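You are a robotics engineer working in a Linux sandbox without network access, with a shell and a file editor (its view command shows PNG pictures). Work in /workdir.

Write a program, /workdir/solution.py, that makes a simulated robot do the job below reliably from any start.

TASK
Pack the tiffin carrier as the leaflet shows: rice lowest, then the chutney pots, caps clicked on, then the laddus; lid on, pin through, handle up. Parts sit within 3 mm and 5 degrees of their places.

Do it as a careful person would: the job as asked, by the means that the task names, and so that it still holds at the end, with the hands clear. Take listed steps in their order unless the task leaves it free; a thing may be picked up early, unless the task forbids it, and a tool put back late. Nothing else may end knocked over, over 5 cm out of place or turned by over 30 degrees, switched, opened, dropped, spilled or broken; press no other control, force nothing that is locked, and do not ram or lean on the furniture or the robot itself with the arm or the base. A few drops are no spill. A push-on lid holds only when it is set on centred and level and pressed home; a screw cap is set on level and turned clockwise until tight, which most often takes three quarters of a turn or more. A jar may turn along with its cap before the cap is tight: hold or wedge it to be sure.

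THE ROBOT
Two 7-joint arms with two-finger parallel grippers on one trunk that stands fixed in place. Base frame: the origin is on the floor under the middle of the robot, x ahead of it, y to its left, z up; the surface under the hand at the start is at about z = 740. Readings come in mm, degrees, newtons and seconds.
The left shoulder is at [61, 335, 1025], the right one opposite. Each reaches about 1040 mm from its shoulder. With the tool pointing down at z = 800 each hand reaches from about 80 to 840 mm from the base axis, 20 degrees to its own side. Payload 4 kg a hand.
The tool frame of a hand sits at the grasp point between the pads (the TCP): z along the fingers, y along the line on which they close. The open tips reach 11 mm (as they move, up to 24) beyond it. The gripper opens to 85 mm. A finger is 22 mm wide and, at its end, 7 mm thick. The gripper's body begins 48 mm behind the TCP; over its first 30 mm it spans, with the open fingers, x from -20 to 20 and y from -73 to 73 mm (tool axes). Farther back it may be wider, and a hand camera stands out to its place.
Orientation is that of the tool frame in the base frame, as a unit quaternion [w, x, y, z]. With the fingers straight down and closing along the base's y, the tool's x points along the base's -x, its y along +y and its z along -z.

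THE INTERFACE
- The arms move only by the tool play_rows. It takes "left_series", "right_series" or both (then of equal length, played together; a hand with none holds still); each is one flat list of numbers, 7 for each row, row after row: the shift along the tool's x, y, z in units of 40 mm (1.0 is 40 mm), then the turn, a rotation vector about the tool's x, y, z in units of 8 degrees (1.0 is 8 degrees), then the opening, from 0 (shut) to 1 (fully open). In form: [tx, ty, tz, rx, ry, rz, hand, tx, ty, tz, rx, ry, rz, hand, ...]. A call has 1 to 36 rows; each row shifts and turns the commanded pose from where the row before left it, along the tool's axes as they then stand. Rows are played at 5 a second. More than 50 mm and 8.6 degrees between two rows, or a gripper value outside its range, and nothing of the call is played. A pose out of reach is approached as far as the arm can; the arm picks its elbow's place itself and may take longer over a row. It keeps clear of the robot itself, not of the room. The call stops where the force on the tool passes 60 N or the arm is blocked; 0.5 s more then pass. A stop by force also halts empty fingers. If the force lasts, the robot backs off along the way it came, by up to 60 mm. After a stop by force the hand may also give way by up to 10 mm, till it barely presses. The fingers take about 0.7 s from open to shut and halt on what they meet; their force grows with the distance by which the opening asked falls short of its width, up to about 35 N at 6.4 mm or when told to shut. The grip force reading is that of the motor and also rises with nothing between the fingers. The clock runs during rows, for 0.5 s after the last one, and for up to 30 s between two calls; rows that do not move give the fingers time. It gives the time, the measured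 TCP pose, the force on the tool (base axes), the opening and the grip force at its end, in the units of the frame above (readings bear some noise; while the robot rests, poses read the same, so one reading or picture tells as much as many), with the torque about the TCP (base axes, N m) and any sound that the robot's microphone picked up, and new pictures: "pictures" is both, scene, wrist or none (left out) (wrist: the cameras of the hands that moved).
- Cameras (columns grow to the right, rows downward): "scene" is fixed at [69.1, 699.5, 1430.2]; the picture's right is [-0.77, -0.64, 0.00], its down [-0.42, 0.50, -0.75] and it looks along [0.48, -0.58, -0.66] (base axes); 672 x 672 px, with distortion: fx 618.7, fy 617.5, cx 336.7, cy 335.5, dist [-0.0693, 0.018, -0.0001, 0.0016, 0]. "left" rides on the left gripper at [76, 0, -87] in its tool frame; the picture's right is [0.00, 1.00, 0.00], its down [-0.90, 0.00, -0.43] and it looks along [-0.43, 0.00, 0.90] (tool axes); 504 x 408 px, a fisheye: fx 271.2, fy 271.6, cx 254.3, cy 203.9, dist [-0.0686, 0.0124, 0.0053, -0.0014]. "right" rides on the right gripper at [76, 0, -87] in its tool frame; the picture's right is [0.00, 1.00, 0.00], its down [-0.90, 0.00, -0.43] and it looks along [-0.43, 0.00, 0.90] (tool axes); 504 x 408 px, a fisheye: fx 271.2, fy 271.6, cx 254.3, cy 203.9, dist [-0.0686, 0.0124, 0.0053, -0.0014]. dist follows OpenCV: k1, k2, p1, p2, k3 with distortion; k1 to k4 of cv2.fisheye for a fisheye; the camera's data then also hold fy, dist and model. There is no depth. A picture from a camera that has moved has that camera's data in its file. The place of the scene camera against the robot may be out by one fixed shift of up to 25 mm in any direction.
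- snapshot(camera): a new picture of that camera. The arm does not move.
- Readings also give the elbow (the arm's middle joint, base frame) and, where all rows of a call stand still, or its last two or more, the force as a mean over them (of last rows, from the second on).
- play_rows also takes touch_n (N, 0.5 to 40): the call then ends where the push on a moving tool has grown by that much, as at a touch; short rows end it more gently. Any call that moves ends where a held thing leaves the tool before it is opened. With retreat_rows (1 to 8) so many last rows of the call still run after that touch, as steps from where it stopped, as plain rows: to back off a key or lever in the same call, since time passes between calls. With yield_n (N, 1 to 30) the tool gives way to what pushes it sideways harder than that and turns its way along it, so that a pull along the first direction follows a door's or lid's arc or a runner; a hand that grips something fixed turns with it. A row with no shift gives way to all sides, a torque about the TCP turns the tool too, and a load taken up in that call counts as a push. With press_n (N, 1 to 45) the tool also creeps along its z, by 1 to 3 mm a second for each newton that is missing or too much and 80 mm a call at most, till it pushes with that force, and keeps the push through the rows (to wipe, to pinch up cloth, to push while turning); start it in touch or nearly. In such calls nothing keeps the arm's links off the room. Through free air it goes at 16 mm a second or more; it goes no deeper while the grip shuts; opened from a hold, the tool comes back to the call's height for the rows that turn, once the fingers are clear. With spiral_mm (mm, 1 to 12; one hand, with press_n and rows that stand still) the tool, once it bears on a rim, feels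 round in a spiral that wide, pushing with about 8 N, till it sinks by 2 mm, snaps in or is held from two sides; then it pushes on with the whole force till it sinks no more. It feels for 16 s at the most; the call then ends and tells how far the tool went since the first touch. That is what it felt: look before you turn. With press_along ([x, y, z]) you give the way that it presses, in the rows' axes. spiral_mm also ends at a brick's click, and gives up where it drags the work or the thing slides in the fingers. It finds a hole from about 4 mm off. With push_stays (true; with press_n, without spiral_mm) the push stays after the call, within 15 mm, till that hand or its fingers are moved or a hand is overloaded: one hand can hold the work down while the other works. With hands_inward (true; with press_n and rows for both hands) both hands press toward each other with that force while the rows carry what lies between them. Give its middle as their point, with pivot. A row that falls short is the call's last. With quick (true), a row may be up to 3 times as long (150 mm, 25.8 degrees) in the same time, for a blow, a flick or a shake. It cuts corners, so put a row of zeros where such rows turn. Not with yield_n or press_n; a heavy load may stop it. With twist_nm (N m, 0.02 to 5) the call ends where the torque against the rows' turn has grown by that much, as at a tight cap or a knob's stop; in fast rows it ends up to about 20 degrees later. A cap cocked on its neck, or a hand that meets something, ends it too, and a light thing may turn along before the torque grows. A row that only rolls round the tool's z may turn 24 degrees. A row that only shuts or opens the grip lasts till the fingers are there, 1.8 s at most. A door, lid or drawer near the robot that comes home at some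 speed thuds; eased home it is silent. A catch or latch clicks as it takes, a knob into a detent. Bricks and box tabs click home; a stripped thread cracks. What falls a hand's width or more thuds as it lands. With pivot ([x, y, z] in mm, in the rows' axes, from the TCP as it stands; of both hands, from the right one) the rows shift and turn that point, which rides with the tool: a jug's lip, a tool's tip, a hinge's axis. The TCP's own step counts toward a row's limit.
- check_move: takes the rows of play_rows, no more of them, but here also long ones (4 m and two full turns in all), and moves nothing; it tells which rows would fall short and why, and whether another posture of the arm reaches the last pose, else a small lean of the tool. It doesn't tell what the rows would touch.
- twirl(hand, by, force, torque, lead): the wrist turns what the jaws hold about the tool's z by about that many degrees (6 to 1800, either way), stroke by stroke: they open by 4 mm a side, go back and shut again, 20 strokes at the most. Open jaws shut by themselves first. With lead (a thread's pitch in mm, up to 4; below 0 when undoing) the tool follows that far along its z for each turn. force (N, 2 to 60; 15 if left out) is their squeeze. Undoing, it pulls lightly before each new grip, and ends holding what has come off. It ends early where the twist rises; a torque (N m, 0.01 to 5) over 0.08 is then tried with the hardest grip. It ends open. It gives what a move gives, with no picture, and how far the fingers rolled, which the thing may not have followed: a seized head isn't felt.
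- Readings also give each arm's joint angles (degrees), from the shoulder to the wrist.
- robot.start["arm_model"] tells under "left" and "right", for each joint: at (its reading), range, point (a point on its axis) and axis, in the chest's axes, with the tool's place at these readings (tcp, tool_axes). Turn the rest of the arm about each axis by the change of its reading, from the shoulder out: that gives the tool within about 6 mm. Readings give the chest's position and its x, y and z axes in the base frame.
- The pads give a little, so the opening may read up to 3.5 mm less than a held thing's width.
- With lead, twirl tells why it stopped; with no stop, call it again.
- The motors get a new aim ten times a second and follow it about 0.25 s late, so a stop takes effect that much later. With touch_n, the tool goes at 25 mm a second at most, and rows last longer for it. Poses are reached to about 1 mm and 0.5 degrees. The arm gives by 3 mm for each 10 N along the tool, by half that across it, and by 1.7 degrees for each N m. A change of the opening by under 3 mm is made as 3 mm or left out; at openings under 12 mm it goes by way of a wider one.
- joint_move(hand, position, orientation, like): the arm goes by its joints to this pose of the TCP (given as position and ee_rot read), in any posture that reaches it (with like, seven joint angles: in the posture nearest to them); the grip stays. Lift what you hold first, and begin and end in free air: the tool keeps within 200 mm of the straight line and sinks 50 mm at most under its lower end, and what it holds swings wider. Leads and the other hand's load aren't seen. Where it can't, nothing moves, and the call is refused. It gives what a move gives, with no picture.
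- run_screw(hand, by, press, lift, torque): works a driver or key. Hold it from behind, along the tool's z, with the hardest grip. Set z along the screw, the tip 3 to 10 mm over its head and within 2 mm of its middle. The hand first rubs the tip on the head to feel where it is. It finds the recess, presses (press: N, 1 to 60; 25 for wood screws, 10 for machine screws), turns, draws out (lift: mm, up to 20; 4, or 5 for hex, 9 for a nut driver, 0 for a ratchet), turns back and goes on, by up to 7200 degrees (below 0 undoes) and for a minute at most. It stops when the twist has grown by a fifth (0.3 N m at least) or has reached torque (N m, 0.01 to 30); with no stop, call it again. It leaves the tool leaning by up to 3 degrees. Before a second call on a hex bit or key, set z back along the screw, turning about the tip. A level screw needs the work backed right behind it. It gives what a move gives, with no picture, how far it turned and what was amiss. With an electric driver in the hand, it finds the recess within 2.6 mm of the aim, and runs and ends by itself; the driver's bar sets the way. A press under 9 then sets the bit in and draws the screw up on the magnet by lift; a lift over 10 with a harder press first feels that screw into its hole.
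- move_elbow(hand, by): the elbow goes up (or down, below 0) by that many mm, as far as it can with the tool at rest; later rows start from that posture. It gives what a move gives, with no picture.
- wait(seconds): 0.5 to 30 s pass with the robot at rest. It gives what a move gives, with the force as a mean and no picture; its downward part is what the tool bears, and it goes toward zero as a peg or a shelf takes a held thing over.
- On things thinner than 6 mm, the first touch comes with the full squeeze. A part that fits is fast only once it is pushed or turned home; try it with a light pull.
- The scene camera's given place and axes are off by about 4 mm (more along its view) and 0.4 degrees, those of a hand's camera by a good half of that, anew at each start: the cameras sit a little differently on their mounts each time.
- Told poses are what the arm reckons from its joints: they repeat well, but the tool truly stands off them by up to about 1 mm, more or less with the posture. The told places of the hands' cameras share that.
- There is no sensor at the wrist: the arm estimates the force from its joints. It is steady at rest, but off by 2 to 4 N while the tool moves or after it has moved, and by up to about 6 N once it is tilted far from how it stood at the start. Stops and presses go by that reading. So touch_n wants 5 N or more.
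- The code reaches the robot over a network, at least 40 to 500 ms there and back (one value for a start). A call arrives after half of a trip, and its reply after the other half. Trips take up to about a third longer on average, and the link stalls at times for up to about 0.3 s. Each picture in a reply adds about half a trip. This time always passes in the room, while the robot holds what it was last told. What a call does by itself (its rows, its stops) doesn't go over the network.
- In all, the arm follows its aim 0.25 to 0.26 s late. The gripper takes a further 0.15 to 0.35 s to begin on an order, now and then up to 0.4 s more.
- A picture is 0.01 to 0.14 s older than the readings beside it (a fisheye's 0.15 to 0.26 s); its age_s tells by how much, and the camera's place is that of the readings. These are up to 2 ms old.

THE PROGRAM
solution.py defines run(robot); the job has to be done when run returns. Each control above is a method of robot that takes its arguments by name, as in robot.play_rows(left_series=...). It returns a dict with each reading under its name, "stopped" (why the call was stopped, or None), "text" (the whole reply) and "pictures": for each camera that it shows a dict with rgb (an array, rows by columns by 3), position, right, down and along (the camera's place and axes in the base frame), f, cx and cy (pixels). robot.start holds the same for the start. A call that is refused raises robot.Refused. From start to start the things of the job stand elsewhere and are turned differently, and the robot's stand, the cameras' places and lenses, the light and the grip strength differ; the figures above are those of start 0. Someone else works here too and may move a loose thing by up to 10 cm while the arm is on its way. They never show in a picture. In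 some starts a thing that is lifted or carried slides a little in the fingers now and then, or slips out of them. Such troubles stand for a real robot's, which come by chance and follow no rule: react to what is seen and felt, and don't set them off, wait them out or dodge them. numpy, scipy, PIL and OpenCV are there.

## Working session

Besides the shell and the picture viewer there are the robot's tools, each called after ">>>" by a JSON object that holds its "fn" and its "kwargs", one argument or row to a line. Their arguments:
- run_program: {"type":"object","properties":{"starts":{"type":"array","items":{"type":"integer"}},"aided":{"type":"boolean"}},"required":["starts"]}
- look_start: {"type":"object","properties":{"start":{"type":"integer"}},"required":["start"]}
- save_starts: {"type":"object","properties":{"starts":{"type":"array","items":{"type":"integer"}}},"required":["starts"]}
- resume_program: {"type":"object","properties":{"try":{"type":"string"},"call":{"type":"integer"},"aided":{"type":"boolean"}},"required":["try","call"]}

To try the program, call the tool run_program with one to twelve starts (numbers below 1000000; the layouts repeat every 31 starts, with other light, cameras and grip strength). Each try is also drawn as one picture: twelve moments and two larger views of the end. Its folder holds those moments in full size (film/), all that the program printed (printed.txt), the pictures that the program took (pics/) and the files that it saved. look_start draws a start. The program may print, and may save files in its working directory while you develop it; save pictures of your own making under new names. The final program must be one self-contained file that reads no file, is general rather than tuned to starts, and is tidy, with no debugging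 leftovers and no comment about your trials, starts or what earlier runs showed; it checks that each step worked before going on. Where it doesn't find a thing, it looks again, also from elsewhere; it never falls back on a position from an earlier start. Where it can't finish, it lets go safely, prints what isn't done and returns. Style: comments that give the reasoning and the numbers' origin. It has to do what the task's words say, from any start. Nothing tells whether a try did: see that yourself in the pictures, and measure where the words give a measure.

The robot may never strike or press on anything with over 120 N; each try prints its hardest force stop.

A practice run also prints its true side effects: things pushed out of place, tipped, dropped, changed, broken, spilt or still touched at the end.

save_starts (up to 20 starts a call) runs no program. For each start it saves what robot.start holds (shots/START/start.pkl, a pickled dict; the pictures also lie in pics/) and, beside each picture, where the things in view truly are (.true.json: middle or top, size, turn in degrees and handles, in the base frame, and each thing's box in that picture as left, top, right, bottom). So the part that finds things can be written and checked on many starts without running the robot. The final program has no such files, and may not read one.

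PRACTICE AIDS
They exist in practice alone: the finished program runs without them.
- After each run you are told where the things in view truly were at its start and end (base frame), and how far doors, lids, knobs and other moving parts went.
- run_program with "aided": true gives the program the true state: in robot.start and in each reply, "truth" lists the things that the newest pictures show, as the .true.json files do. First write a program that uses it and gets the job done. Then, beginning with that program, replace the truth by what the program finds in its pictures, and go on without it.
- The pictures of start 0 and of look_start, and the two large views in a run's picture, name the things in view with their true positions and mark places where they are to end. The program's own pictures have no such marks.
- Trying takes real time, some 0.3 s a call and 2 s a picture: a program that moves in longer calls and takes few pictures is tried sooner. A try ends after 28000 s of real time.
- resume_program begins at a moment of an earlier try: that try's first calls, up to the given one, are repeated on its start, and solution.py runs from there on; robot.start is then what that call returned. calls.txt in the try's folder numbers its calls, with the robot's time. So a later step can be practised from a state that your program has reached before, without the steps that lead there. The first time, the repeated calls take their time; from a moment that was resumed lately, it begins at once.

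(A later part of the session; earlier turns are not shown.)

```bash
cd /workdir/dev; cat s4.py
```

```text
# ------------------------------------------------------------------ things
# All sizes were measured on the things, in pictures and by the fingers' opening.

FLOOR, PITCH = 2.6, 50.0   # the lowest tier's foot stands this high, each next one by PITCH higher
TIER_FLOOR = 6.4           # a tier's floor over its foot
CAP_SEAT = 22.0            # a clicked cap's foot over its pot's
FRAME_TOP, HOLE_Z, HINGE_Z, UPRIGHT_X = 207.0, 188.5, 200.5, 73.0
HANDLE_REACH, FOLDED, RAISED = 99.7, -10.0, 90.0
PIN_TIP, PIN_HEAD, PIN_SLOPE = 195.5, 8.3, 1.55  # tip from the head's middle, head's radius, slope as it lies


def handle_line(degrees, raised):
    """Points of the handle's arch in frame axes, the handle raised from level by an angle."""
    x, y, _ = polar(1, np.asarray(degrees, float)).T
    return np.outer(79 * x, X) + np.outer(HANDLE_REACH * y ** 0.71, turn(X, raised) @ Y) + HINGE_Z * Z


def handle_outline(raised):
    wire = np.concatenate([np.arange(1, 10, 1.5), np.arange(11, 68, 3)])
    return np.vstack([rod(handle_line(wire, raised), 1.9), rod(handle_line(180 - wire, raised), 1.9),
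                      rod(handle_line(np.arange(74, 107, 4), raised), 5.5)])


def hoop(radius, x, count, **shape):
    """A ring about the x axis."""
    return ring(radius, x, count, **shape)[:, (2, 0, 1, 5, 3, 4, 6, 7)]


def pin_outline():
    """The pin's origin is the middle of its head, its x towards the tip."""
    return np.vstack([rod(np.outer(np.linspace(-10, 10, 10), X), PIN_HEAD),
                      rod(np.outer(np.linspace(18, PIN_TIP - 4, 36), X), 2.4),
                      *(hoop(PIN_HEAD - 0.5, x, 24) for x in (-12.5, 12.5))])


# `colour` fills the outline; `border` is the colour whose border the outline follows (None: any edge).
Kind = namedtuple("Kind", "count radius height outline colour border")
KINDS = {
    "frame": Kind(1, 71, 8, ring(71.7, 7.5, 96), None, None),
    "rice tier": Kind(1, 69, 55, ring(69.5, 54, 96), "rice", None),
    "lid": Kind(1, 69, 30, ring(69.6, 6.5, 96), None, None),
    "tier": Kind(2, 69, 55, ring(69.5, 54, 96), None, None),
    "laddu": Kind(4, 20.5, 40, ring(0, 22.3, 48, rounding=19.3), "orange", "orange"),
    "cap": Kind(3, 26.5, 11, ring(27, 11, 48, wall=10), "blue", "blue"),
    "red pot": Kind(1, 23, 30, ring(22.5, 29, 48), "red", "red"),
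    "green pot": Kind(1, 23, 30, ring(22.5, 29, 48), "green", "green"),
    "white pot": Kind(1, 23, 30, ring(22.5, 29, 48), "grey", None),
    "pin": Kind(1, PIN_HEAD, PIN_HEAD, pin_outline(), "red", None),
}
GLOBE = np.vstack([polar(np.sqrt(1 - z * z), range(0, 360, 10), z) for z in np.arange(-0.95, 1, 0.1)])  # even in area
SURE = 0.25  # mean edge strength: a true outline has 0.4 to 0.65, a chance one under 0.2


class Thing:
    """A loose thing; its pose is that of the middle of its foot."""

    sure, is_round = SURE, True

    def __init__(self, name, pose):
        self.name, self.kind, self.pose = name, KINDS[name], pose
        self.shape = name.split()[-1]
        self.outline, self.strength = self.kind.outline, 0.0

    @property
    def is_big(self):
        return self.kind.radius > 50

    def at(self, p, yaw):
        """Its pose as it rests at a place on the table."""
        return standing(p, yaw)

    def fit(self, views, freedoms):
        """Moves the thing to where the views show it. Returns whether they do."""
        pose, self.strength = fit_outline(self.outline, self.kind.border, self.pose, views, freedoms)
        if self.strength > self.sure:
            self.pose = pose
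        return self.strength > self.sure

    def refit(self, views, by):
        return self.fit(views, shifts(by, X, Y))

    def still_there(self, view):
        """Whether a poor view, as one in the hand's shade, shows the thing where it is thought to be."""
        strength = fit_outline(self.outline, self.kind.border, self.pose, [view], shifts(3, X, Y))[1]
        return strength > 0.6 * self.sure or not self.in_view(view)

    def recheck(self, view):
        """Finds the thing where it has been put."""
        return self.refit([view], 7)

    def in_view(self, view, share=0.3):
        return view.sample(view.shown, contour(self.outline, self.pose, view.camera.p)[0]).mean() > share

    def locate(self, views):
        """Finds the whole pose from a rough place."""
        return self.refit(views, 8)

    def posts(self):
        steps = {"laddu": ((27, 20.5), (35, 16), (40, 9)), "lid": ((13, 69), (30, 14))}
        return placed(self.pose, np.array([(0, 0, *step) for step in
                                           steps.get(self.name, [(self.kind.height, self.kind.radius)])]))

    def underside(self):
        """Balls, in the thing's own axes, that stand for it while it is carried."""
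        return np.array([(*p, 0) for p in polar(self.kind.radius, np.arange(0, 360, 10))])

    def hull(self):
        """Points that enclose it."""
        foot = self.underside()[:, :3] * 1.05
        return self.pose.out(np.vstack([foot, foot + self.kind.height * Z]))

    def best_of(self, poses, views):
        self.pose = max(poses, key=lambda pose: evidence(self.outline, None, pose, views, grain=2)[0][0])


class Fallen(Thing):
    """A small thing that is tipped, or that lies in the frame.

    Its pose is that of its middle; its top is tilted towards the yaw.
    """

    sure, is_round = 0.2, False  # steel on its side mirrors the table, and gives only 0.25
    # Radius, the middle's height over the foot, and the tilts at which it comes to rest on the table.
    SHAPES = {"pot": (22.5, 15, (0, 90, 180)), "cap": (26.5, 5.5, (0, 90, 180)), "laddu": (19.3, 22.3, (0, 71, 135))}

    def __init__(self, name, p, yaw=0.0, tilt=0.0):
        super().__init__(name, Pose(p, turn(Z, yaw) @ turn(Y, tilt)))
        self.tilt, (radius, self.half, self.rests) = tilt, self.SHAPES[self.shape]
        cos, sin, _ = polar(1, tilt)
        if self.shape == "laddu":
            self.middle = self.half if tilt == 0 else radius  # its height as it rests
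            self.outline = np.vstack([ring(0, 0, 24, rounding=19.8), hoop(0, 0, 24, rounding=19.8)])
            self.body = 1.1 * radius * GLOBE[::3]
        else:
            self.middle, end = self.half * abs(cos) + radius * sin, self.half - 0.5
            rims = np.vstack([ring(radius, end, 48), ring(radius - 0.5, -end, 48)])
            # Of a pot, the arcs on top show best; of a cap, the border of its blue.
            self.outline = np.vstack([
                rims[rims[:, 2] * cos > end / 2] if abs(cos) > 0.5 else rims[:0],
                ring(radius, end, 48, wall=2 * end) if self.shape == "cap" else rims[rims[:, 0] * sin < -0.4 * radius],
                rod(np.outer(np.linspace(-0.8, 0.8, int(0.7 * self.half)) * self.half, Z), radius)[:None if sin > 0.5 else 0]])
            self.body = rims[::2, :3]
        self.kind = self.kind._replace(radius=np.linalg.norm(self.body, axis=1).max(),
                                       border="blue" if self.shape == "cap" else None)

    @property
    def yaw(self):
        return heading(self.pose.R[:, 1]) - 90

    @property
    def on_table(self):
        return self.pose.p[2] - self.middle < TABLE + 6

    def at(self, p, yaw):
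        return Pose(at_height(p, TABLE + self.middle), turn(Z, yaw) @ turn(Y, self.tilt))

    def refit(self, views, by):
        return super().refit(views, min(by, 5))  # further off, a neighbour's edges could pass for its own

    def posts(self):
        return np.array([(*self.pose.p + self.middle * Z, self.kind.radius)])

    def underside(self):
        """It may lie against a wall, which it can then be lifted along."""
        return np.column_stack([0.85 * self.body, np.zeros(len(self.body))])

    def hull(self):
        return self.pose.out(1.1 * self.body)

    def tint(self, views, colour, z):
        """How much of a colour the views show at a level across its axis."""
        return np.mean([v.sample(v.shares[colour], self.pose.out(polar(12, range(0, 360, 30), z))) for v in views] or 0)

    def credit(self, views):
        """A measure of how well the views show its top to be where its pose has it."""
        sides = {v: unit(self.pose.into(v.camera.p)) for v in views}
        if self.shape == "laddu":  # the ball is orange above its middle, the cup white below it
            points = self.pose.out(18 * GLOBE)
            return sum((GLOBE @ side - 0.3).clip(0) * v.sample(v.shown, points)
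                       @ ((v.sample(v.tones, points)[:, 1] < -0.5) == (GLOBE[:, 2] > 0)) for v, side in sides.items())
        if self.shape == "pot" and 60 < self.tilt < 120:  # its foot mirrors the table
            return sum(-end * self.tint([v for v in views if end * sides[v][2] > 0.2], "table", end * self.half)
                       for end in (-1, 1))
        # In a pot's top and in a cap's foot, a floor's far edge shows 9 mm in. Its
        # strength is over 0.12 and 0.38; from the other end it is under 0.05 and 0.18.
        end, doubt, radius = (-1, 0.28, 25) if self.shape == "cap" else (1, 0.08, 21)
        floor, found = ring(radius, end * (self.half - 9.3), 48), np.zeros(2)
        for v in (v for v in views if end * sides[v][2] > 0.2):
            total, count = evidence(floor[floor[:, :3] @ unit(flat(sides[v])) < -0.6 * radius], None, self.pose,
                                    [v], np.array(shifts(0.5 * end, *np.outer(range(-2, 4), self.pose.R[:, 2]))))
            found += total.max(), count
        return (found[0] - doubt * found[1]) / max(found[1], 1)

    def settled(self, yaw, tilt):
        """The thing at this place with its top tilted so; as it rests on the table, if it nearly does."""
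        thing = Fallen(self.name, self.pose.p, yaw, min(self.rests, key=lambda rest: abs(rest - tilt)))
        if thing.on_table and abs(thing.tilt - tilt) < 18:
            thing.pose = thing.at(self.pose.p, yaw)
        else:
            thing = Fallen(self.name, self.pose.p, yaw, tilt)
        thing.strength = self.strength
        return thing


def examine(name, spots, views):
    """A small thing, however it lies, that the views show resting on one of the spots; or None."""
    is_ball, rough = name == "laddu", []
    moves = np.hstack([spots - spots.mean(0), 0 * spots])

    def strengths(thing, *moves, **options):
        total, count = evidence(thing.outline, thing.kind.border, thing.pose, views, *moves, **options, hidden_too=True)
        return total / count

    ways = [(yaw, tilt) for tilt, step in ((0, 360), (22, 45), (45, 30), (68, 24), (90, 15)) for yaw in range(0, 360, step)]
    for way in ways[:1] if is_ball else ways:
        thing = Fallen(name, spots.mean(0), *way)
        thing.pose.p += thing.middle * Z
        found = strengths(thing, moves, grain=2)
        thing.pose.p += moves[found.argmax(), :3]
        rough.append((found.max(), thing))
    things = [thing for _, thing in sorted(rough, key=lambda r: -r[0])[:6]
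              if thing.fit(views, shifts(5, X, Y, Z) + turns(12, X, Y) * (not is_ball))]
    best = max(things, key=strengths, default=None)
    if best is None or strengths(best) < best.sure:
        return None
    tops = np.outer((1, -1), best.pose.R[:, 2])
    ways = product(range(0, 360, 10), best.rests) if is_ball else [(heading(top), angle_between(top, Z)) for top in tops]
    thing = max((best.settled(*way) for way in ways), key=lambda t: t.credit(views))
    if thing.tilt or not thing.on_table:
        return thing
    upright = Thing(name, standing(at_height(thing.pose.p, TABLE)))
    return upright if thing.tint(views, upright.kind.colour, 5) > 0.4 and upright.refit(views, 4) else None


class Frame(Thing):
    """The carrier's frame with what is stacked in it: up to three tiers, then the lid."""

    sure = 0.22  # of an upright's rounded edges only the outer side shows
    is_round = False

    def __init__(self, name, pose, stacked=0, raised=FOLDED):
        super().__init__(name, pose)
        self.stack(stacked, raised)

    def stack(self, stacked, raised=FOLDED):
        self.stacked, self.raised = stacked, raised
        top = KINDS[("frame", "tier", "tier", "tier", "lid")[stacked]]
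        foot = FLOOR + PITCH * (stacked - 1) if stacked else 0
        self.rim, self.top = top.outline + np.eye(8)[2] * foot, foot + top.height
        heights = np.linspace(max(self.top, 100), FRAME_TOP - 5, 8)
        sides = [edge(np.outer(heights, Z) + (x * UPRIGHT_X, y * 9.7, 0), np.tile(s * Z, (8, 1)), 1.6)
                 for x, y, s in product((-1, 1), repeat=3)]
        # A tier may stand 2 mm off the middle, so only the frame's own parts tell its pose.
        self.outline = np.vstack([handle_outline(raised), *sides, self.rim[:0 if stacked else None]])

    def refit(self, views, by):
        return self.fit(views, shifts(by, X, Y) + turns(0.8 * by, Z))

    def locate(self, views):
        middle = fit_outline(self.rim, None, self.pose, views, shifts(8, X, Y))[0].p
        self.best_of([standing(middle, yaw) for yaw in range(0, 360, 3)], views)
        return self.refit(views, 4)

    def holds(self, thing, place, view):
        """Where, in frame axes, a view from above shows a thing that is to stand near the place; or None."""
        thing.pose = self.pose @ standing(place, 180)
        if not (thing.in_view(view, 0.6) and thing.recheck(view)):
            return None
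        # Shade and mirror images at the tier's wall shift the outlines by up to 1 mm along the radius.
        scale = {"pot": 0.97, "cap": 0.98, "laddu": 1.015}.get(thing.shape, 1)
        return self.pose.into(thing.pose.p) * (scale, scale, 1)

    def find_handle(self, view):
        angles = np.arange(FOLDED, RAISED + 10)
        strengths = [evidence(handle_outline(a), None, self.pose, [view], grain=1)[0][0] for a in angles]
        self.stack(self.stacked, angles[np.argmax(strengths)])

    def tipping(self, view):
        """The degrees by which the full carrier is tipped away from a camera on its +x side, going by its seams."""
        seams = np.vstack([rod(polar(69, np.arange(-75, 76, 5), z), 1.5) for z in np.arange(4) * PITCH + 6.6])
        x, y, _ = self.pose.R.T
        about_far_edge = (*np.cross(np.radians(9) * y, 71 * x), *9 * y)
        pose, _ = fit_outline(seams, None, self.pose, [view], shifts(3, y) + [about_far_edge])
        return -turn_vector(pose.R @ self.pose.R.T) @ y

    def posts(self):
        """The top tier is an open ring, so the fingers may go into it."""
        arch = handle_line(np.arange(1, 180, 2.5), self.raised)
        thick = np.where(np.abs(arch[:, :1]) < 28, 5.5, 2)
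        rows = [np.hstack([arch + thick * Z, thick]),
                [(x * UPRIGHT_X, y, FRAME_TOP, 1.6) for x in (-1, 1) for y in np.linspace(-9.5, 9.5, 7)],
                [(*point, 1.2) for point in polar(68, np.arange(0, 360, 3), self.rim[0, 2] + 1)]]
        if self.stacked == 4:
            rows.append([(0, 0, self.top, 14), (0, 0, self.top - 18, 62)])
        return placed(self.pose, np.vstack(rows))


class Pin(Thing):
    """The locking pin, which may lie flat or with one end up on something."""

    is_round = False

    @staticmethod
    def lying(p, yaw, slope=PIN_SLOPE, z=PIN_HEAD):
        return Pose(at_height(p, TABLE + z), turn(Z, yaw) @ turn(Y, slope))

    def at(self, p, yaw):
        return self.lying(p, yaw)

    @property
    def is_flat(self):
        return np.all(self.pose.out([0 * X, PIN_TIP * X])[:, 2] - TABLE < (PIN_HEAD + 3, 7))

    def refit(self, views, by):
        return self.fit(views, shifts(by, X, Y) + turns(0.5 * by, Z))

    def recheck(self, view):
        """In the frame the shaft's edges don't tell how far in it is; the end of the head's red top does."""
        top = self.pose.out(level_grid((-24, -3), (8, 3), 0.25, PIN_HEAD - 1.5))  # it hangs 1.5 mm low in the holes
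        red = view.sample(view.shares["red"], top).mean(1)
        end = np.argmax(red > red.max() / 2) * 0.25 - 24 - 1  # the head's dark edge takes 1 mm
        self.pose = self.pose.moved((end + 12.5) * self.pose.R[:, 0])
        return red.max() > 0.3 and self.still_there(view)

    def locate(self, views):
        self.best_of([self.lying(self.pose.p, yaw, s, 14) for yaw in range(0, 360, 2) for s in (3, -4)], views)
        for size in (8, 3):
            freedoms = shifts(size, X, Y, Z) + turns(size / 2, Z, self.pose.R[:, 1])
            self.pose = fit_outline(self.outline, None, self.pose, views, freedoms)[0]
        if self.is_flat:
            self.pose = self.lying(self.pose.p, self.pose.yaw)
        return self.refit(views, 3)

    def posts(self):
        line = self.pose.out(np.outer(np.arange(-6, PIN_TIP, 6), X))
        thick = np.where(np.arange(len(line))[:, None] < 3, PIN_HEAD + 1, 3)
        return np.hstack([line + thick * Z, thick])

    def underside(self):
        return np.array([(x, 0, 0, PIN_HEAD if x < 12 else 2.5) for x in np.arange(-6, PIN_TIP, 6)])


class TableMap:
    """The table seen from above, put together from several views."""

    STEP = 3.0

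    def __init__(self, views):
        self.views, self.levels = views, {}
        self.grid = level_grid((0, -1150), (1200, 900), self.STEP, TABLE)
        self.bare = self.level(0)["table"]
        self.on_table = np.zeros(self.bare.shape, np.uint8)
        cells = cv2.findNonZero(cv2.erode(np.uint8(self.bare > 0.5), self.disc(9)))
        if cells is None:
            raise Trouble("the table is not to be seen")
        cv2.fillConvexPoly(self.on_table, cv2.convexHull(cells), 1)

    def level(self, z):
        """For each colour, how surely each spot at a height has it. Slanting views count less."""
        z = 8 * round(z / 8)
        if z not in self.levels:
            points, total, weights = self.grid + z * Z, 0, 1e-3
            for v in self.views:
                pixels = v.project(points)
                weight = values(v.shown, pixels) * np.float32(unit(v.camera.p - points)[..., 2] - 0.45).clip(0)
                total, weights = total + weight * [values(v.shares[c], pixels) for c in COLOURS], weights + weight
            self.levels[z] = dict(zip(COLOURS, total / weights))
        return self.levels[z]

    def forget_pictures(self):
        """Frees some 300 MB once all is found."""
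        for view in self.views:
            view.edge_maps.clear()
        self.views, self.levels = [], {}

    def cells(self, points):
        """The map's index of each point."""
        steps = np.round((points[..., :2] - self.grid[0, 0, :2]) / self.STEP).astype(int)
        return tuple(np.clip(steps[..., i], 0, self.bare.shape[i] - 1) for i in (0, 1))

    def disc(self, outer, inner=-1.0):
        cells = int(outer / self.STEP)
        far = self.STEP * np.hypot(*np.mgrid[-cells:cells + 1, -cells:cells + 1])
        return np.uint8((far <= outer) & (far > inner))

    def mean(self, image, outer, inner=-1.0):
        kernel = self.disc(outer, inner)
        return cv2.filter2D(image, -1, kernel / kernel.sum())

    def spots(self, kind, z):
        """Places where a patch of the kind's size and colour lies at a height within bare table, best first."""
        share = self.level(z)
        inside = share[kind.colour] if kind.colour else 1 - share["table"]
        around = 1 - inside if kind is KINDS["pin"] else share["table"]
        match = self.mean(inside, 0.85 * kind.radius) * self.mean(around, kind.radius + 12, kind.radius + 3) ** 2
        peaks = (match * self.on_table > 0.12) & (match == cv2.dilate(match, self.disc(kind.radius + 6)))
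        return [(self.grid[peaks][i], match[peaks][i]) for i in np.argsort(-match[peaks])[:kind.count + 6]]

    def patch(self, image, least_width):
        """The cells of the largest patch on the table that is at least this wide, or None."""
        mask = cv2.morphologyEx(np.uint8(image * self.on_table > 0.6), cv2.MORPH_OPEN, np.ones([least_width // 3] * 2))
        count, labels, stats, _ = cv2.connectedComponentsWithStats(mask)
        return np.float32(self.grid[labels == 1 + stats[1:, 4].argmax()][:, :2]) if count > 1 else None

    def rest_posts(self, things):
        """The pin's rest: a board of 140 x 40 x 8 with notched blocks, 24 high, at its ends."""
        wood = sum(self.level(8)[colour] for colour in ("wood", "orange", "red"))
        for thing in things:
            if thing.shape != "pin":
                wood[np.linalg.norm(self.grid - thing.pose.p, axis=2) < thing.kind.radius + 8] = 0
        cells = self.patch(cv2.morphologyEx(wood, cv2.MORPH_CLOSE, self.disc(9)), 21)  # the pin may lie across it
        if cells is None:
            return np.zeros((0, 4))
        middle, sides, angle = cv2.minAreaRect(cells)
        rest = standing((*middle, TABLE), angle + 90 * (sides[1] > sides[0]))
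        return placed(rest, np.array([(x, y, 25 if abs(x) > 50 else 8, 7) for x in range(-64, 65, 8) for y in (-14, 0, 14)]))

    def leaflet_posts(self):
        """The leaflet: from its foot, the long side towards the robot, it rises at 61 degrees to 270 mm."""
        cells = self.patch(self.bare < 0.25, 45)
        if cells is None:
            return np.zeros((0, 4))
        corners = cv2.approxPolyDP(cv2.convexHull(cells), 6, True)[:, 0]
        a, b = min(zip(corners, np.roll(corners, 1, 0)),
                   key=lambda side: np.linalg.norm(side[0] + side[1]) / 2 - min(apart(*side), 350))
        leaflet = standing((*a, TABLE), heading(a - b) + 90)
        behind, along = ((cells - a) @ leaflet.R[:2, :2]).T
        foot = along[behind < 40]
        return placed(leaflet, np.array([(x, y, min(1.8 * x + 8, 275), 9) for x in range(6, 170, 12)
                                         for y in np.linspace(foot.min(), foot.max(), 36)]))


def find_things(table, wanted, known, stacked, raised):
    """The wanted things (names with their counts) that the map's views show, the known ones among them."""
    found = list(known)
    for name, kind in KINDS.items():
        make, z = Thing, kind.outline[0, 2]
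        if name == "frame":
            make = partial(Frame, stacked=stacked, raised=raised)
            z = make(name, standing(Z)).rim[0, 2]
        elif name == "pin":
            make, z = Pin, 16
        candidates = []
        for p, match in table.spots(kind, z) if wanted[name] > sum(t.name == name for t in known) else ():
            thing = make(name, standing(p))
            # The pin alone may lie over another thing, but its head can't be the red pot.
            if all(apart(p, other.pose.p) > other.kind.radius + thing.kind.radius - 10 for other in found) \
                    and thing.locate(table.views):
                candidates.append((thing.strength * match ** 0.5, thing))
        for _, thing in sorted(candidates, key=lambda c: -c[0]):
            same = [other for other in found if other.name == name]
            if len(same) < wanted[name] and all(apart(thing.pose.p, o.pose.p) > 30 for o in same):
                found.append(thing)
    return found
```

```bash
cd /workdir/dev; cat s1.py s2.py
```

```text
"""Packs the tiffin carrier in the leaflet's order.

Lengths are in mm, angles in degrees. "Frame axes" have their origin on the
table under the middle of the carrier's frame, x through the two uprights and
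y towards the side on which the handle lies folded.
"""
from collections import Counter, namedtuple
from contextlib import suppress
from copy import copy
from functools import cached_property, lru_cache, partial
from itertools import chain, combinations, islice, product

import cv2
import numpy as np
from scipy.optimize import least_squares
from scipy.spatial.distance import cdist
from scipy.spatial.transform import Rotation

TABLE = 740.0
X, Y, Z = np.eye(3)


class Trouble(Exception):
    """A step could not be done."""


class Slip(Trouble):
    """A held thing has left the fingers."""


class OutOfReach(Trouble):
    """The arm has gone as far as it can, which is short of its goal."""


# ---------------------------------------------------------------- geometry

def unit(v):
    v = np.asarray(v, float)
    return v / (np.linalg.norm(v, axis=-1, keepdims=True) + 1e-12)


def turn(axis, degrees):
    return cv2.Rodrigues(np.radians(degrees) * np.asarray(axis, float))[0]


def turn_vector(matrix):
    return np.degrees(Rotation.from_matrix(matrix).as_rotvec())


def angle_between(a, b):
    return float(np.degrees(np.arccos(np.clip(np.dot(a, b), -1, 1))))


def heading(v):
    return float(np.degrees(np.arctan2(v[1], v[0])))


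def polar(radius, degrees, z=0.0):
    a = np.radians(degrees)
    return np.stack(np.broadcast_arrays(radius * np.cos(a), radius * np.sin(a), z), -1).astype(float)


def wrap(degrees):
    return (degrees + 180.0) % 360.0 - 180.0


def flat(v):
    return np.asarray(v, float) * (1, 1, 0)


def apart(a, b):
    """Distance as seen from above."""
    return float(np.hypot(a[0] - b[0], a[1] - b[1]))


def at_height(p, z):
    return np.array([p[0], p[1], z], float)


class Pose:
    """A place p and axes R (columns)."""

    def __init__(self, p, R=np.eye(3)):
        self.p, self.R = np.array(p, float), np.array(R, float)

    @property
    def yaw(self):
        return heading(self.R[:, 0])

    def out(self, local):
        return np.asarray(local, float) @ self.R.T + self.p

    def into(self, points):
        return (np.asarray(points, float) - self.p) @ self.R

    def __matmul__(self, other):
        return Pose(self.out(other.p), self.R @ other.R)

    def inverse(self):
        return Pose(-self.p @ self.R, self.R.T)

    def moved(self, shift):
        return Pose(self.p + shift, self.R)

    def lifted_to(self, z):
        return Pose(at_height(self.p, z), self.R)


def difference(a, b):
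    """How far two poses differ, in mm or degrees, whichever is more."""
    return max(np.linalg.norm(a.p - b.p), np.linalg.norm(turn_vector(a.R.T @ b.R)))


def standing(p, yaw=0.0):
    return Pose(p, turn(Z, yaw))


DOWN = np.diag([-1.0, 1.0, -1.0])  # the tool pointing down, its camera on the -x side


def pointing_down(yaw, lean=0.0):
    """Tool axes with the camera on the side opposite to `yaw`.

    A positive lean tips the fingers about their closing line towards `yaw`,
    so the pads stay upright and the wrist goes over to the camera's side.
    """
    return turn(Z, yaw) @ turn(Y, -lean) @ DOWN


def yaw_and_tilt(R):
    """Splits tool axes into turn(Z, yaw) @ turn(tilt) @ DOWN, with a level tilt vector."""
    tilt = unit((R[1, 2], -R[0, 2], 0)) * angle_between(R[:, 2], -Z)
    yaw = heading(-(turn(tilt, -1) @ R)[:, 0])
    return yaw, turn(Z, -yaw) @ tilt


# ------------------------------------------------------------ hand's shape

def tip_reach(width):
    """How far the finger tips stand beyond the TCP: 11 mm open, 24 mm shut.

    Each finger swings on a 57 mm link, which is upright at an opening of 10 mm.
    """
    return -32.6 + np.sqrt(57.15 ** 2 - (width / 2 - 5.1) ** 2)


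def tips_at(point, R, width):
    """The tool's pose that has the middle of the finger tips at the point."""
    return Pose(point - R[:, 2] * tip_reach(width), R)


@lru_cache(None)
def hand_blocks(width):
    """The hand as blocks in tool axes, each its middle and three half edges.

    The sizes were measured in pictures of one hand taken by the other.
    """
    w, tip = width / 2, tip_reach(width)
    boxes = [((0, w + 3.5, tip - 18.75), (11, 3.5, 18.75)),  # pad
             ((0, w + 9.5, tip - 21), (8, 2.5, 17)),         # its backing
             ((0, 0, -62), (19, 32, 14)),                    # palm
             ((0, 0, -86), (19, 42, 14)),
             ((-44, 0, -103), (12, 17, 19)),                 # block opposite the camera
             ((83, 0, -99), (18, 16, 17)),                   # camera
             ((56, 0, -153), (20, 46, 13))]                  # housing above it
    blocks = [np.vstack([middle, np.diag(half)]) for middle, half in boxes]
    joint, knuckle = np.array([0, w + 7.6, tip - 43.7]), np.array([0, w + 26, tip - 51])
    crank = np.array([0, np.interp(width, (0, 17, 47, 85), (52.5, 56, 61, 64.5)),
                      np.interp(width, (0, 17, 47, 85), (-61, -65, -74, -86))])
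    for a, b, half in (((0, 12.7, -80), joint, 19.5), (joint, knuckle, 13.5), (knuckle, crank, 13.5)):
        along = unit(b - a)  # the finger's links are 13 mm thick
        blocks.append(np.array([(a + b) / 2, half * X, (b - a) / 2 + 4 * along, 6.5 * np.cross(X, along)]))
    return blocks + [b * (1, -1, 1) for b in blocks if b[0, 1] > 0]


@lru_cache(None)
def hand_balls(width):
    """The hand as rows of x, y, z and a radius: its blocks' surfaces, and the wrist."""
    balls = [(0, 0, -z, 39) for z in range(135, 290, 25)]
    for block in hand_blocks(width):
        steps = [np.linspace(-1, 1, 2 + int(np.linalg.norm(half) / 6)) for half in block[1:]]
        balls += [(*(block[0] + np.dot(s, block[1:])), 0) for s in product(*steps) if np.abs(s).max() == 1]
    return np.array(balls)


def placed(pose, balls):
    return np.column_stack([pose.out(balls[:, :3]), balls[:, 3]])


def clearance(balls, obstacles):
    """The least gap, up to 20, between balls and obstacles.

    An obstacle is made of upright posts: rows of x, y, the top's height and a radius.
    """
    least, low = 20.0, balls[:, 2] - balls[:, 3]
    for posts in obstacles:
        middle = posts[:, :2].mean(0)
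        extent = (np.linalg.norm(posts[:, :2] - middle, axis=1) + posts[:, 3]).max() + least
        near = balls[(low < posts[:, 2].max() + least)
                     & (np.linalg.norm(balls[:, :2] - middle, axis=1) - balls[:, 3] < extent)]
        if len(near):
            side, over = cdist(near[:, :2], posts[:, :2]) - posts[:, 3], near[:, 2:3] - posts[:, 2]
            gaps = np.where((side > 0) & (over > 0), np.sqrt(side * side + over * over), np.maximum(side, over))
            least = min(least, (gaps - near[:, 3:]).min())
    return float(least)


# -------------------------------------------------------------------- arms

UPPER_ARM, FOREARM, WRIST_TO_TCP = 420.8, 314.3, 309.2  # from the arm model's joint points
ROW_MM, ROW_DEGREES, FULL_OPENING = 40.0, 8.0, 85.0     # units of play_rows
CRUISE = TABLE + 280  # here a held tier, 53 mm under the TCP, passes 20 mm over the frame


class Arm:
    """One arm, moved along straight legs with its elbow up."""

    def __init__(self, rig, name):
        self.rig, self.name = rig, name
        self.side = 1 if name == "left" else -1
        chest = np.array(rig.reading["chest position"], float)
        first, second = rig.reading["arm_model"][name]["point"][:2]
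        self.shoulder = chest + at_height(first, second[2])
        self.opening = FULL_OPENING  # as commanded
        self.cruise = CRUISE         # the height at which it crosses the table
        self.pivot = np.zeros(3)     # the point, in tool axes, that keeps to straight lines
        self.mount, self.mount_error = None, np.zeros(6)
        self.parking = self.station(40 * self.side, 400, 1130, -90 * self.side)

    def read(self, what):
        return self.rig.reading[f"{self.name}_{what}"]

    @property
    def pose(self):
        w, x, y, z = self.read("ee_rot")
        return Pose(self.read("position"), Rotation.from_quat([x, y, z, w]).as_matrix())

    @property
    def width(self):
        return float(self.read("grip_width"))

    def station(self, bearing, far, z, roll=0.0, lean=0.0):
        """A pose as seen from the shoulder; at a roll of 0 the camera is on the far side."""
        return Pose(at_height(self.shoulder + polar(far, bearing), z), pointing_down(bearing + 180 + roll, lean))

    def posture(self, pose):
        """The elbow-up posture for a pose."""
        to_wrist = pose.p - WRIST_TO_TCP * pose.R[:, 2] - self.shoulder
        far = np.linalg.norm(to_wrist)
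        d = min(max(far, 150), UPPER_ARM + FOREARM - 1)
        pitch = np.arccos(to_wrist[2] / far) - np.arccos((UPPER_ARM ** 2 + d * d - FOREARM ** 2) / (2 * UPPER_ARM * d))
        upper = unit(flat(to_wrist)) * np.sin(pitch) + Z * np.cos(pitch)
        fore = unit(to_wrist * d / far - UPPER_ARM * upper)
        return dict(far=far, bearing=heading(to_wrist), pitch=np.degrees(pitch), fore=fore,
                    elbow=angle_between(upper, fore), wrist=angle_between(fore, pose.R[:, 2]),
                    roll=-heading(fore @ pose.R))

    def reach(self, pose):
        """Margin, roughly in degrees, to a straight elbow and to the end of joint 6."""
        q = self.posture(pose)
        return min((722 - q["far"]) / 2, 110 - q["wrist"])

    def ease(self, pose):
        """Margin to all limits of the arm; a pose can be used from 0 up."""
        q = self.posture(pose)
        return min(self.reach(pose), (q["far"] - 300) / 2, q["wrist"] - 18,
                   156 - abs(q["roll"]), 80 - abs(self.side * q["bearing"] - 20))

    def drawn_in(self, pose):
        """The pose, drawn towards the shoulder as far as the arm's reach asks."""
        inward = unit(flat(self.shoulder - pose.p))
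        for _ in range(12):
            margin = self.reach(pose)
            if margin > -0.2:
                break
            pose = pose.moved(inward * (0.5 - 2.2 * margin))
        return pose

    def balls(self, pose, width):
        """Hand, wrist joint and forearm at a pose, for `clearance`."""
        wrist = pose.p - WRIST_TO_TCP * pose.R[:, 2]
        forearm = wrist - np.outer((0, 50, 100, 150), self.posture(pose)["fore"])
        return np.vstack([placed(pose, hand_balls(round(width))), np.column_stack([forearm, np.full(4, 55)])])

    def wound(self, pose):
        """The pose's yaw and tilt, the yaw counted so that joint 7 needn't cross its stop.

        The stop lies where the camera points back along the forearm.
        """
        q, (yaw, tilt) = self.posture(pose), yaw_and_tilt(pose.R)
        near = q["bearing"] + 180 - q["roll"]
        return np.array([near + wrap(yaw - near), *tilt])

    def legs(self, stops, step):
        """Poses through the stops, one for a row, with a gentle start and end of each leg.

        The tilt turns along with the yaw, which keeps a load level. Short
        steps turn slowly too: the wrist lags, and would cut a fast swing by 4 mm.
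        """
        poses = []
        for a, b in zip(stops, stops[1:]):
            first, change = self.wound(a), self.wound(b) - self.wound(a)
            if abs(wrap(change[0])) < 10:
                change[0] = wrap(change[0])
            start, way = a.out(self.pivot), b.out(self.pivot) - a.out(self.pivot)
            count = int(np.ceil(max(np.linalg.norm(way) / step, np.linalg.norm(change) / min(step / 2, 7.5), 1e-6)))
            for share in np.cumsum([0.5] + [1.0] * (count - 1) + [0.5]) / count:
                yaw, *tilt = first + share * change
                R = turn(Z, yaw) @ turn(tilt, 1) @ DOWN
                poses.append(Pose(start + share * way - R @ self.pivot, R))
        return poses

    def ascent(self, pose, slant=False, top=0.0):
        """Poses from this one up to a height, upright or slanting with the tool, drawn in to stay in reach."""
        back = slant * flat(pose.R[:, 2]) / pose.R[2, 2]
        rise = max((top or self.cruise) - pose.p[2], 0)
        heights = [h for h in (5, 15, *range(35, 300, 25)) if h < rise - 4] + [rise]
        return [pose] + [self.drawn_in(pose.moved(h * Z + max(h - 15, 0) * back)) for h in heights]

    def crossing(self, start, goal):
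        return [self.drawn_in(p) for p in self.legs([start, goal], 36)[:-1]] + [goal]

    def play(self, poses, opening=None, still=0, **options):
        """Plays the poses, one a row. Returns whether that ended at a touch.

        Rows are counted from the measured pose, which takes out the arm's sag.
        """
        if opening is not None:
            self.opening = float(np.clip(opening, 0, FULL_OPENING))
        poses = list(poses)
        poses += [poses[-1] if poses else self.pose] * still
        while poses:
            here, series = self.pose, []
            while poses and len(series) < 36 * 7:
                step = here.inverse() @ poses[0]
                row = np.concatenate([step.p / ROW_MM, turn_vector(step.R) / ROW_DEGREES])
                length = max(np.linalg.norm(row[:3]) / 1.2, np.linalg.norm(row[3:]) / 1.05)
                if length > 1:  # more than a row may take
                    row /= np.ceil(length)
                    here = here @ Pose(row[:3] * ROW_MM, turn(row[3:], ROW_DEGREES))
                else:
                    here = poses.pop(0)
                series += [*map(float, row), self.opening / FULL_OPENING]
            reply = self.rig.call("play_rows", **{f"{self.name}_series": series}, **options)
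            if reply["stopped"] and "touch_n" in options and "as was asked" in reply["stopped"]:
                return True
            if reply["stopped"]:
                kind = Slip if "left the tool" in reply["stopped"] else Trouble
                raise kind(f"the {self.name} arm was {reply['stopped'].split(';')[0]}")
            if "out of reach" in reply["text"] and difference(self.pose, here) > 3:
                raise OutOfReach(f"the {self.name} arm can't reach its goal")
        return False

    def move(self, *stops, step=40.0, **options):
        return self.play(self.legs([self.pose, *stops], step), **options)

    def feel(self, goal, step):
        """Moves until something is met, and returns whether it was.

        The force reading wanders by up to 4 N, so a touch must come twice at one place.
        """
        last = None
        while self.move(goal, step=step, touch_n=6, still=2):
            if last is not None and np.linalg.norm(self.pose.p - last) < 2:
                return True
            last = self.pose.p
        return False

    def travel(self, *stops, top=0.0, **options):
        """Rises, crosses to the first stop and goes on through the others.

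        Two still rows end it, as a picture is up to 0.26 s older than its readings.
        """
        up = self.ascent(self.pose, top=top)
        self.play(up[1:] + self.crossing(up[-1], stops[0]) + list(stops[1:]), still=2, **options)
        # The arm spreads each roll over its joints, which swings the elbow aside; joint 3 shows how far.
        _, pitch, swing = self.read("joint angles")[:3]
        if abs(swing) > 25 and pitch > 10:
            self.rig.call("move_elbow", hand=self.name, by=150)

    def grip(self, opening):
        """Sets the opening. A thing that is lost as the fingers close still lies between them, so they go on."""
        for _ in range(3):
            with suppress(Slip):
                self.play([], opening, still=3)
                break

    def park(self):
        """Rises from any posture and goes by the joints into the elbow-up one, beside the work."""
        up = self.ascent(self.pose, top=self.cruise + 40)
        near = at_height(self.shoulder + 400 * unit(flat(up[-1].p - self.shoulder)), 1110)
        with suppress(OutOfReach):  # in another posture the arm reaches less far, but it still rises
            self.play(up[1:] + self.legs([up[-1], Pose(near, pointing_down(yaw_and_tilt(up[-1].R)[0]))], 40))
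        q = self.posture(self.parking)
        like = [-self.side * q["bearing"], q["pitch"], 0, q["elbow"], 0, q["wrist"], self.side * q["roll"]]
        x, y, z, w = Rotation.from_matrix(self.parking.R).as_quat()
        self.rig.call("joint_move", hand=self.name, position=[float(v) for v in self.parking.p],
                      orientation=[float(v) for v in (w, x, y, z)], like=[float(v) for v in like])

    def viewpoint(self, point, R, z=0.0):
        """The pose that has the camera above the point, as far as the arm reaches."""
        return self.drawn_in(Pose(at_height(point - R @ self.mount, z or self.cruise), R))

    def look(self):
        picture = self.rig.call("snapshot", camera=self.name)["pictures"][self.name]
        if self.mount is None:
            self.mount = self.pose.into(picture["position"])
        return View(picture, self.pose, self.width, self.mount, self.mount_error)


class Rig:
    """The robot and its latest readings."""

    def __init__(self, robot):
        self.robot, self.reading = robot, dict(robot.start)
        self.left, self.right = Arm(self, "left"), Arm(self, "right")
        self.arms = (self.right, self.left)

    def call(self, control, **arguments):
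        try:
            reply = getattr(self.robot, control)(**arguments)
        except self.robot.Refused as refusal:
            raise Trouble(f"{control} was refused: {refusal}") from None
        self.reading.update(reply)
        return reply
```

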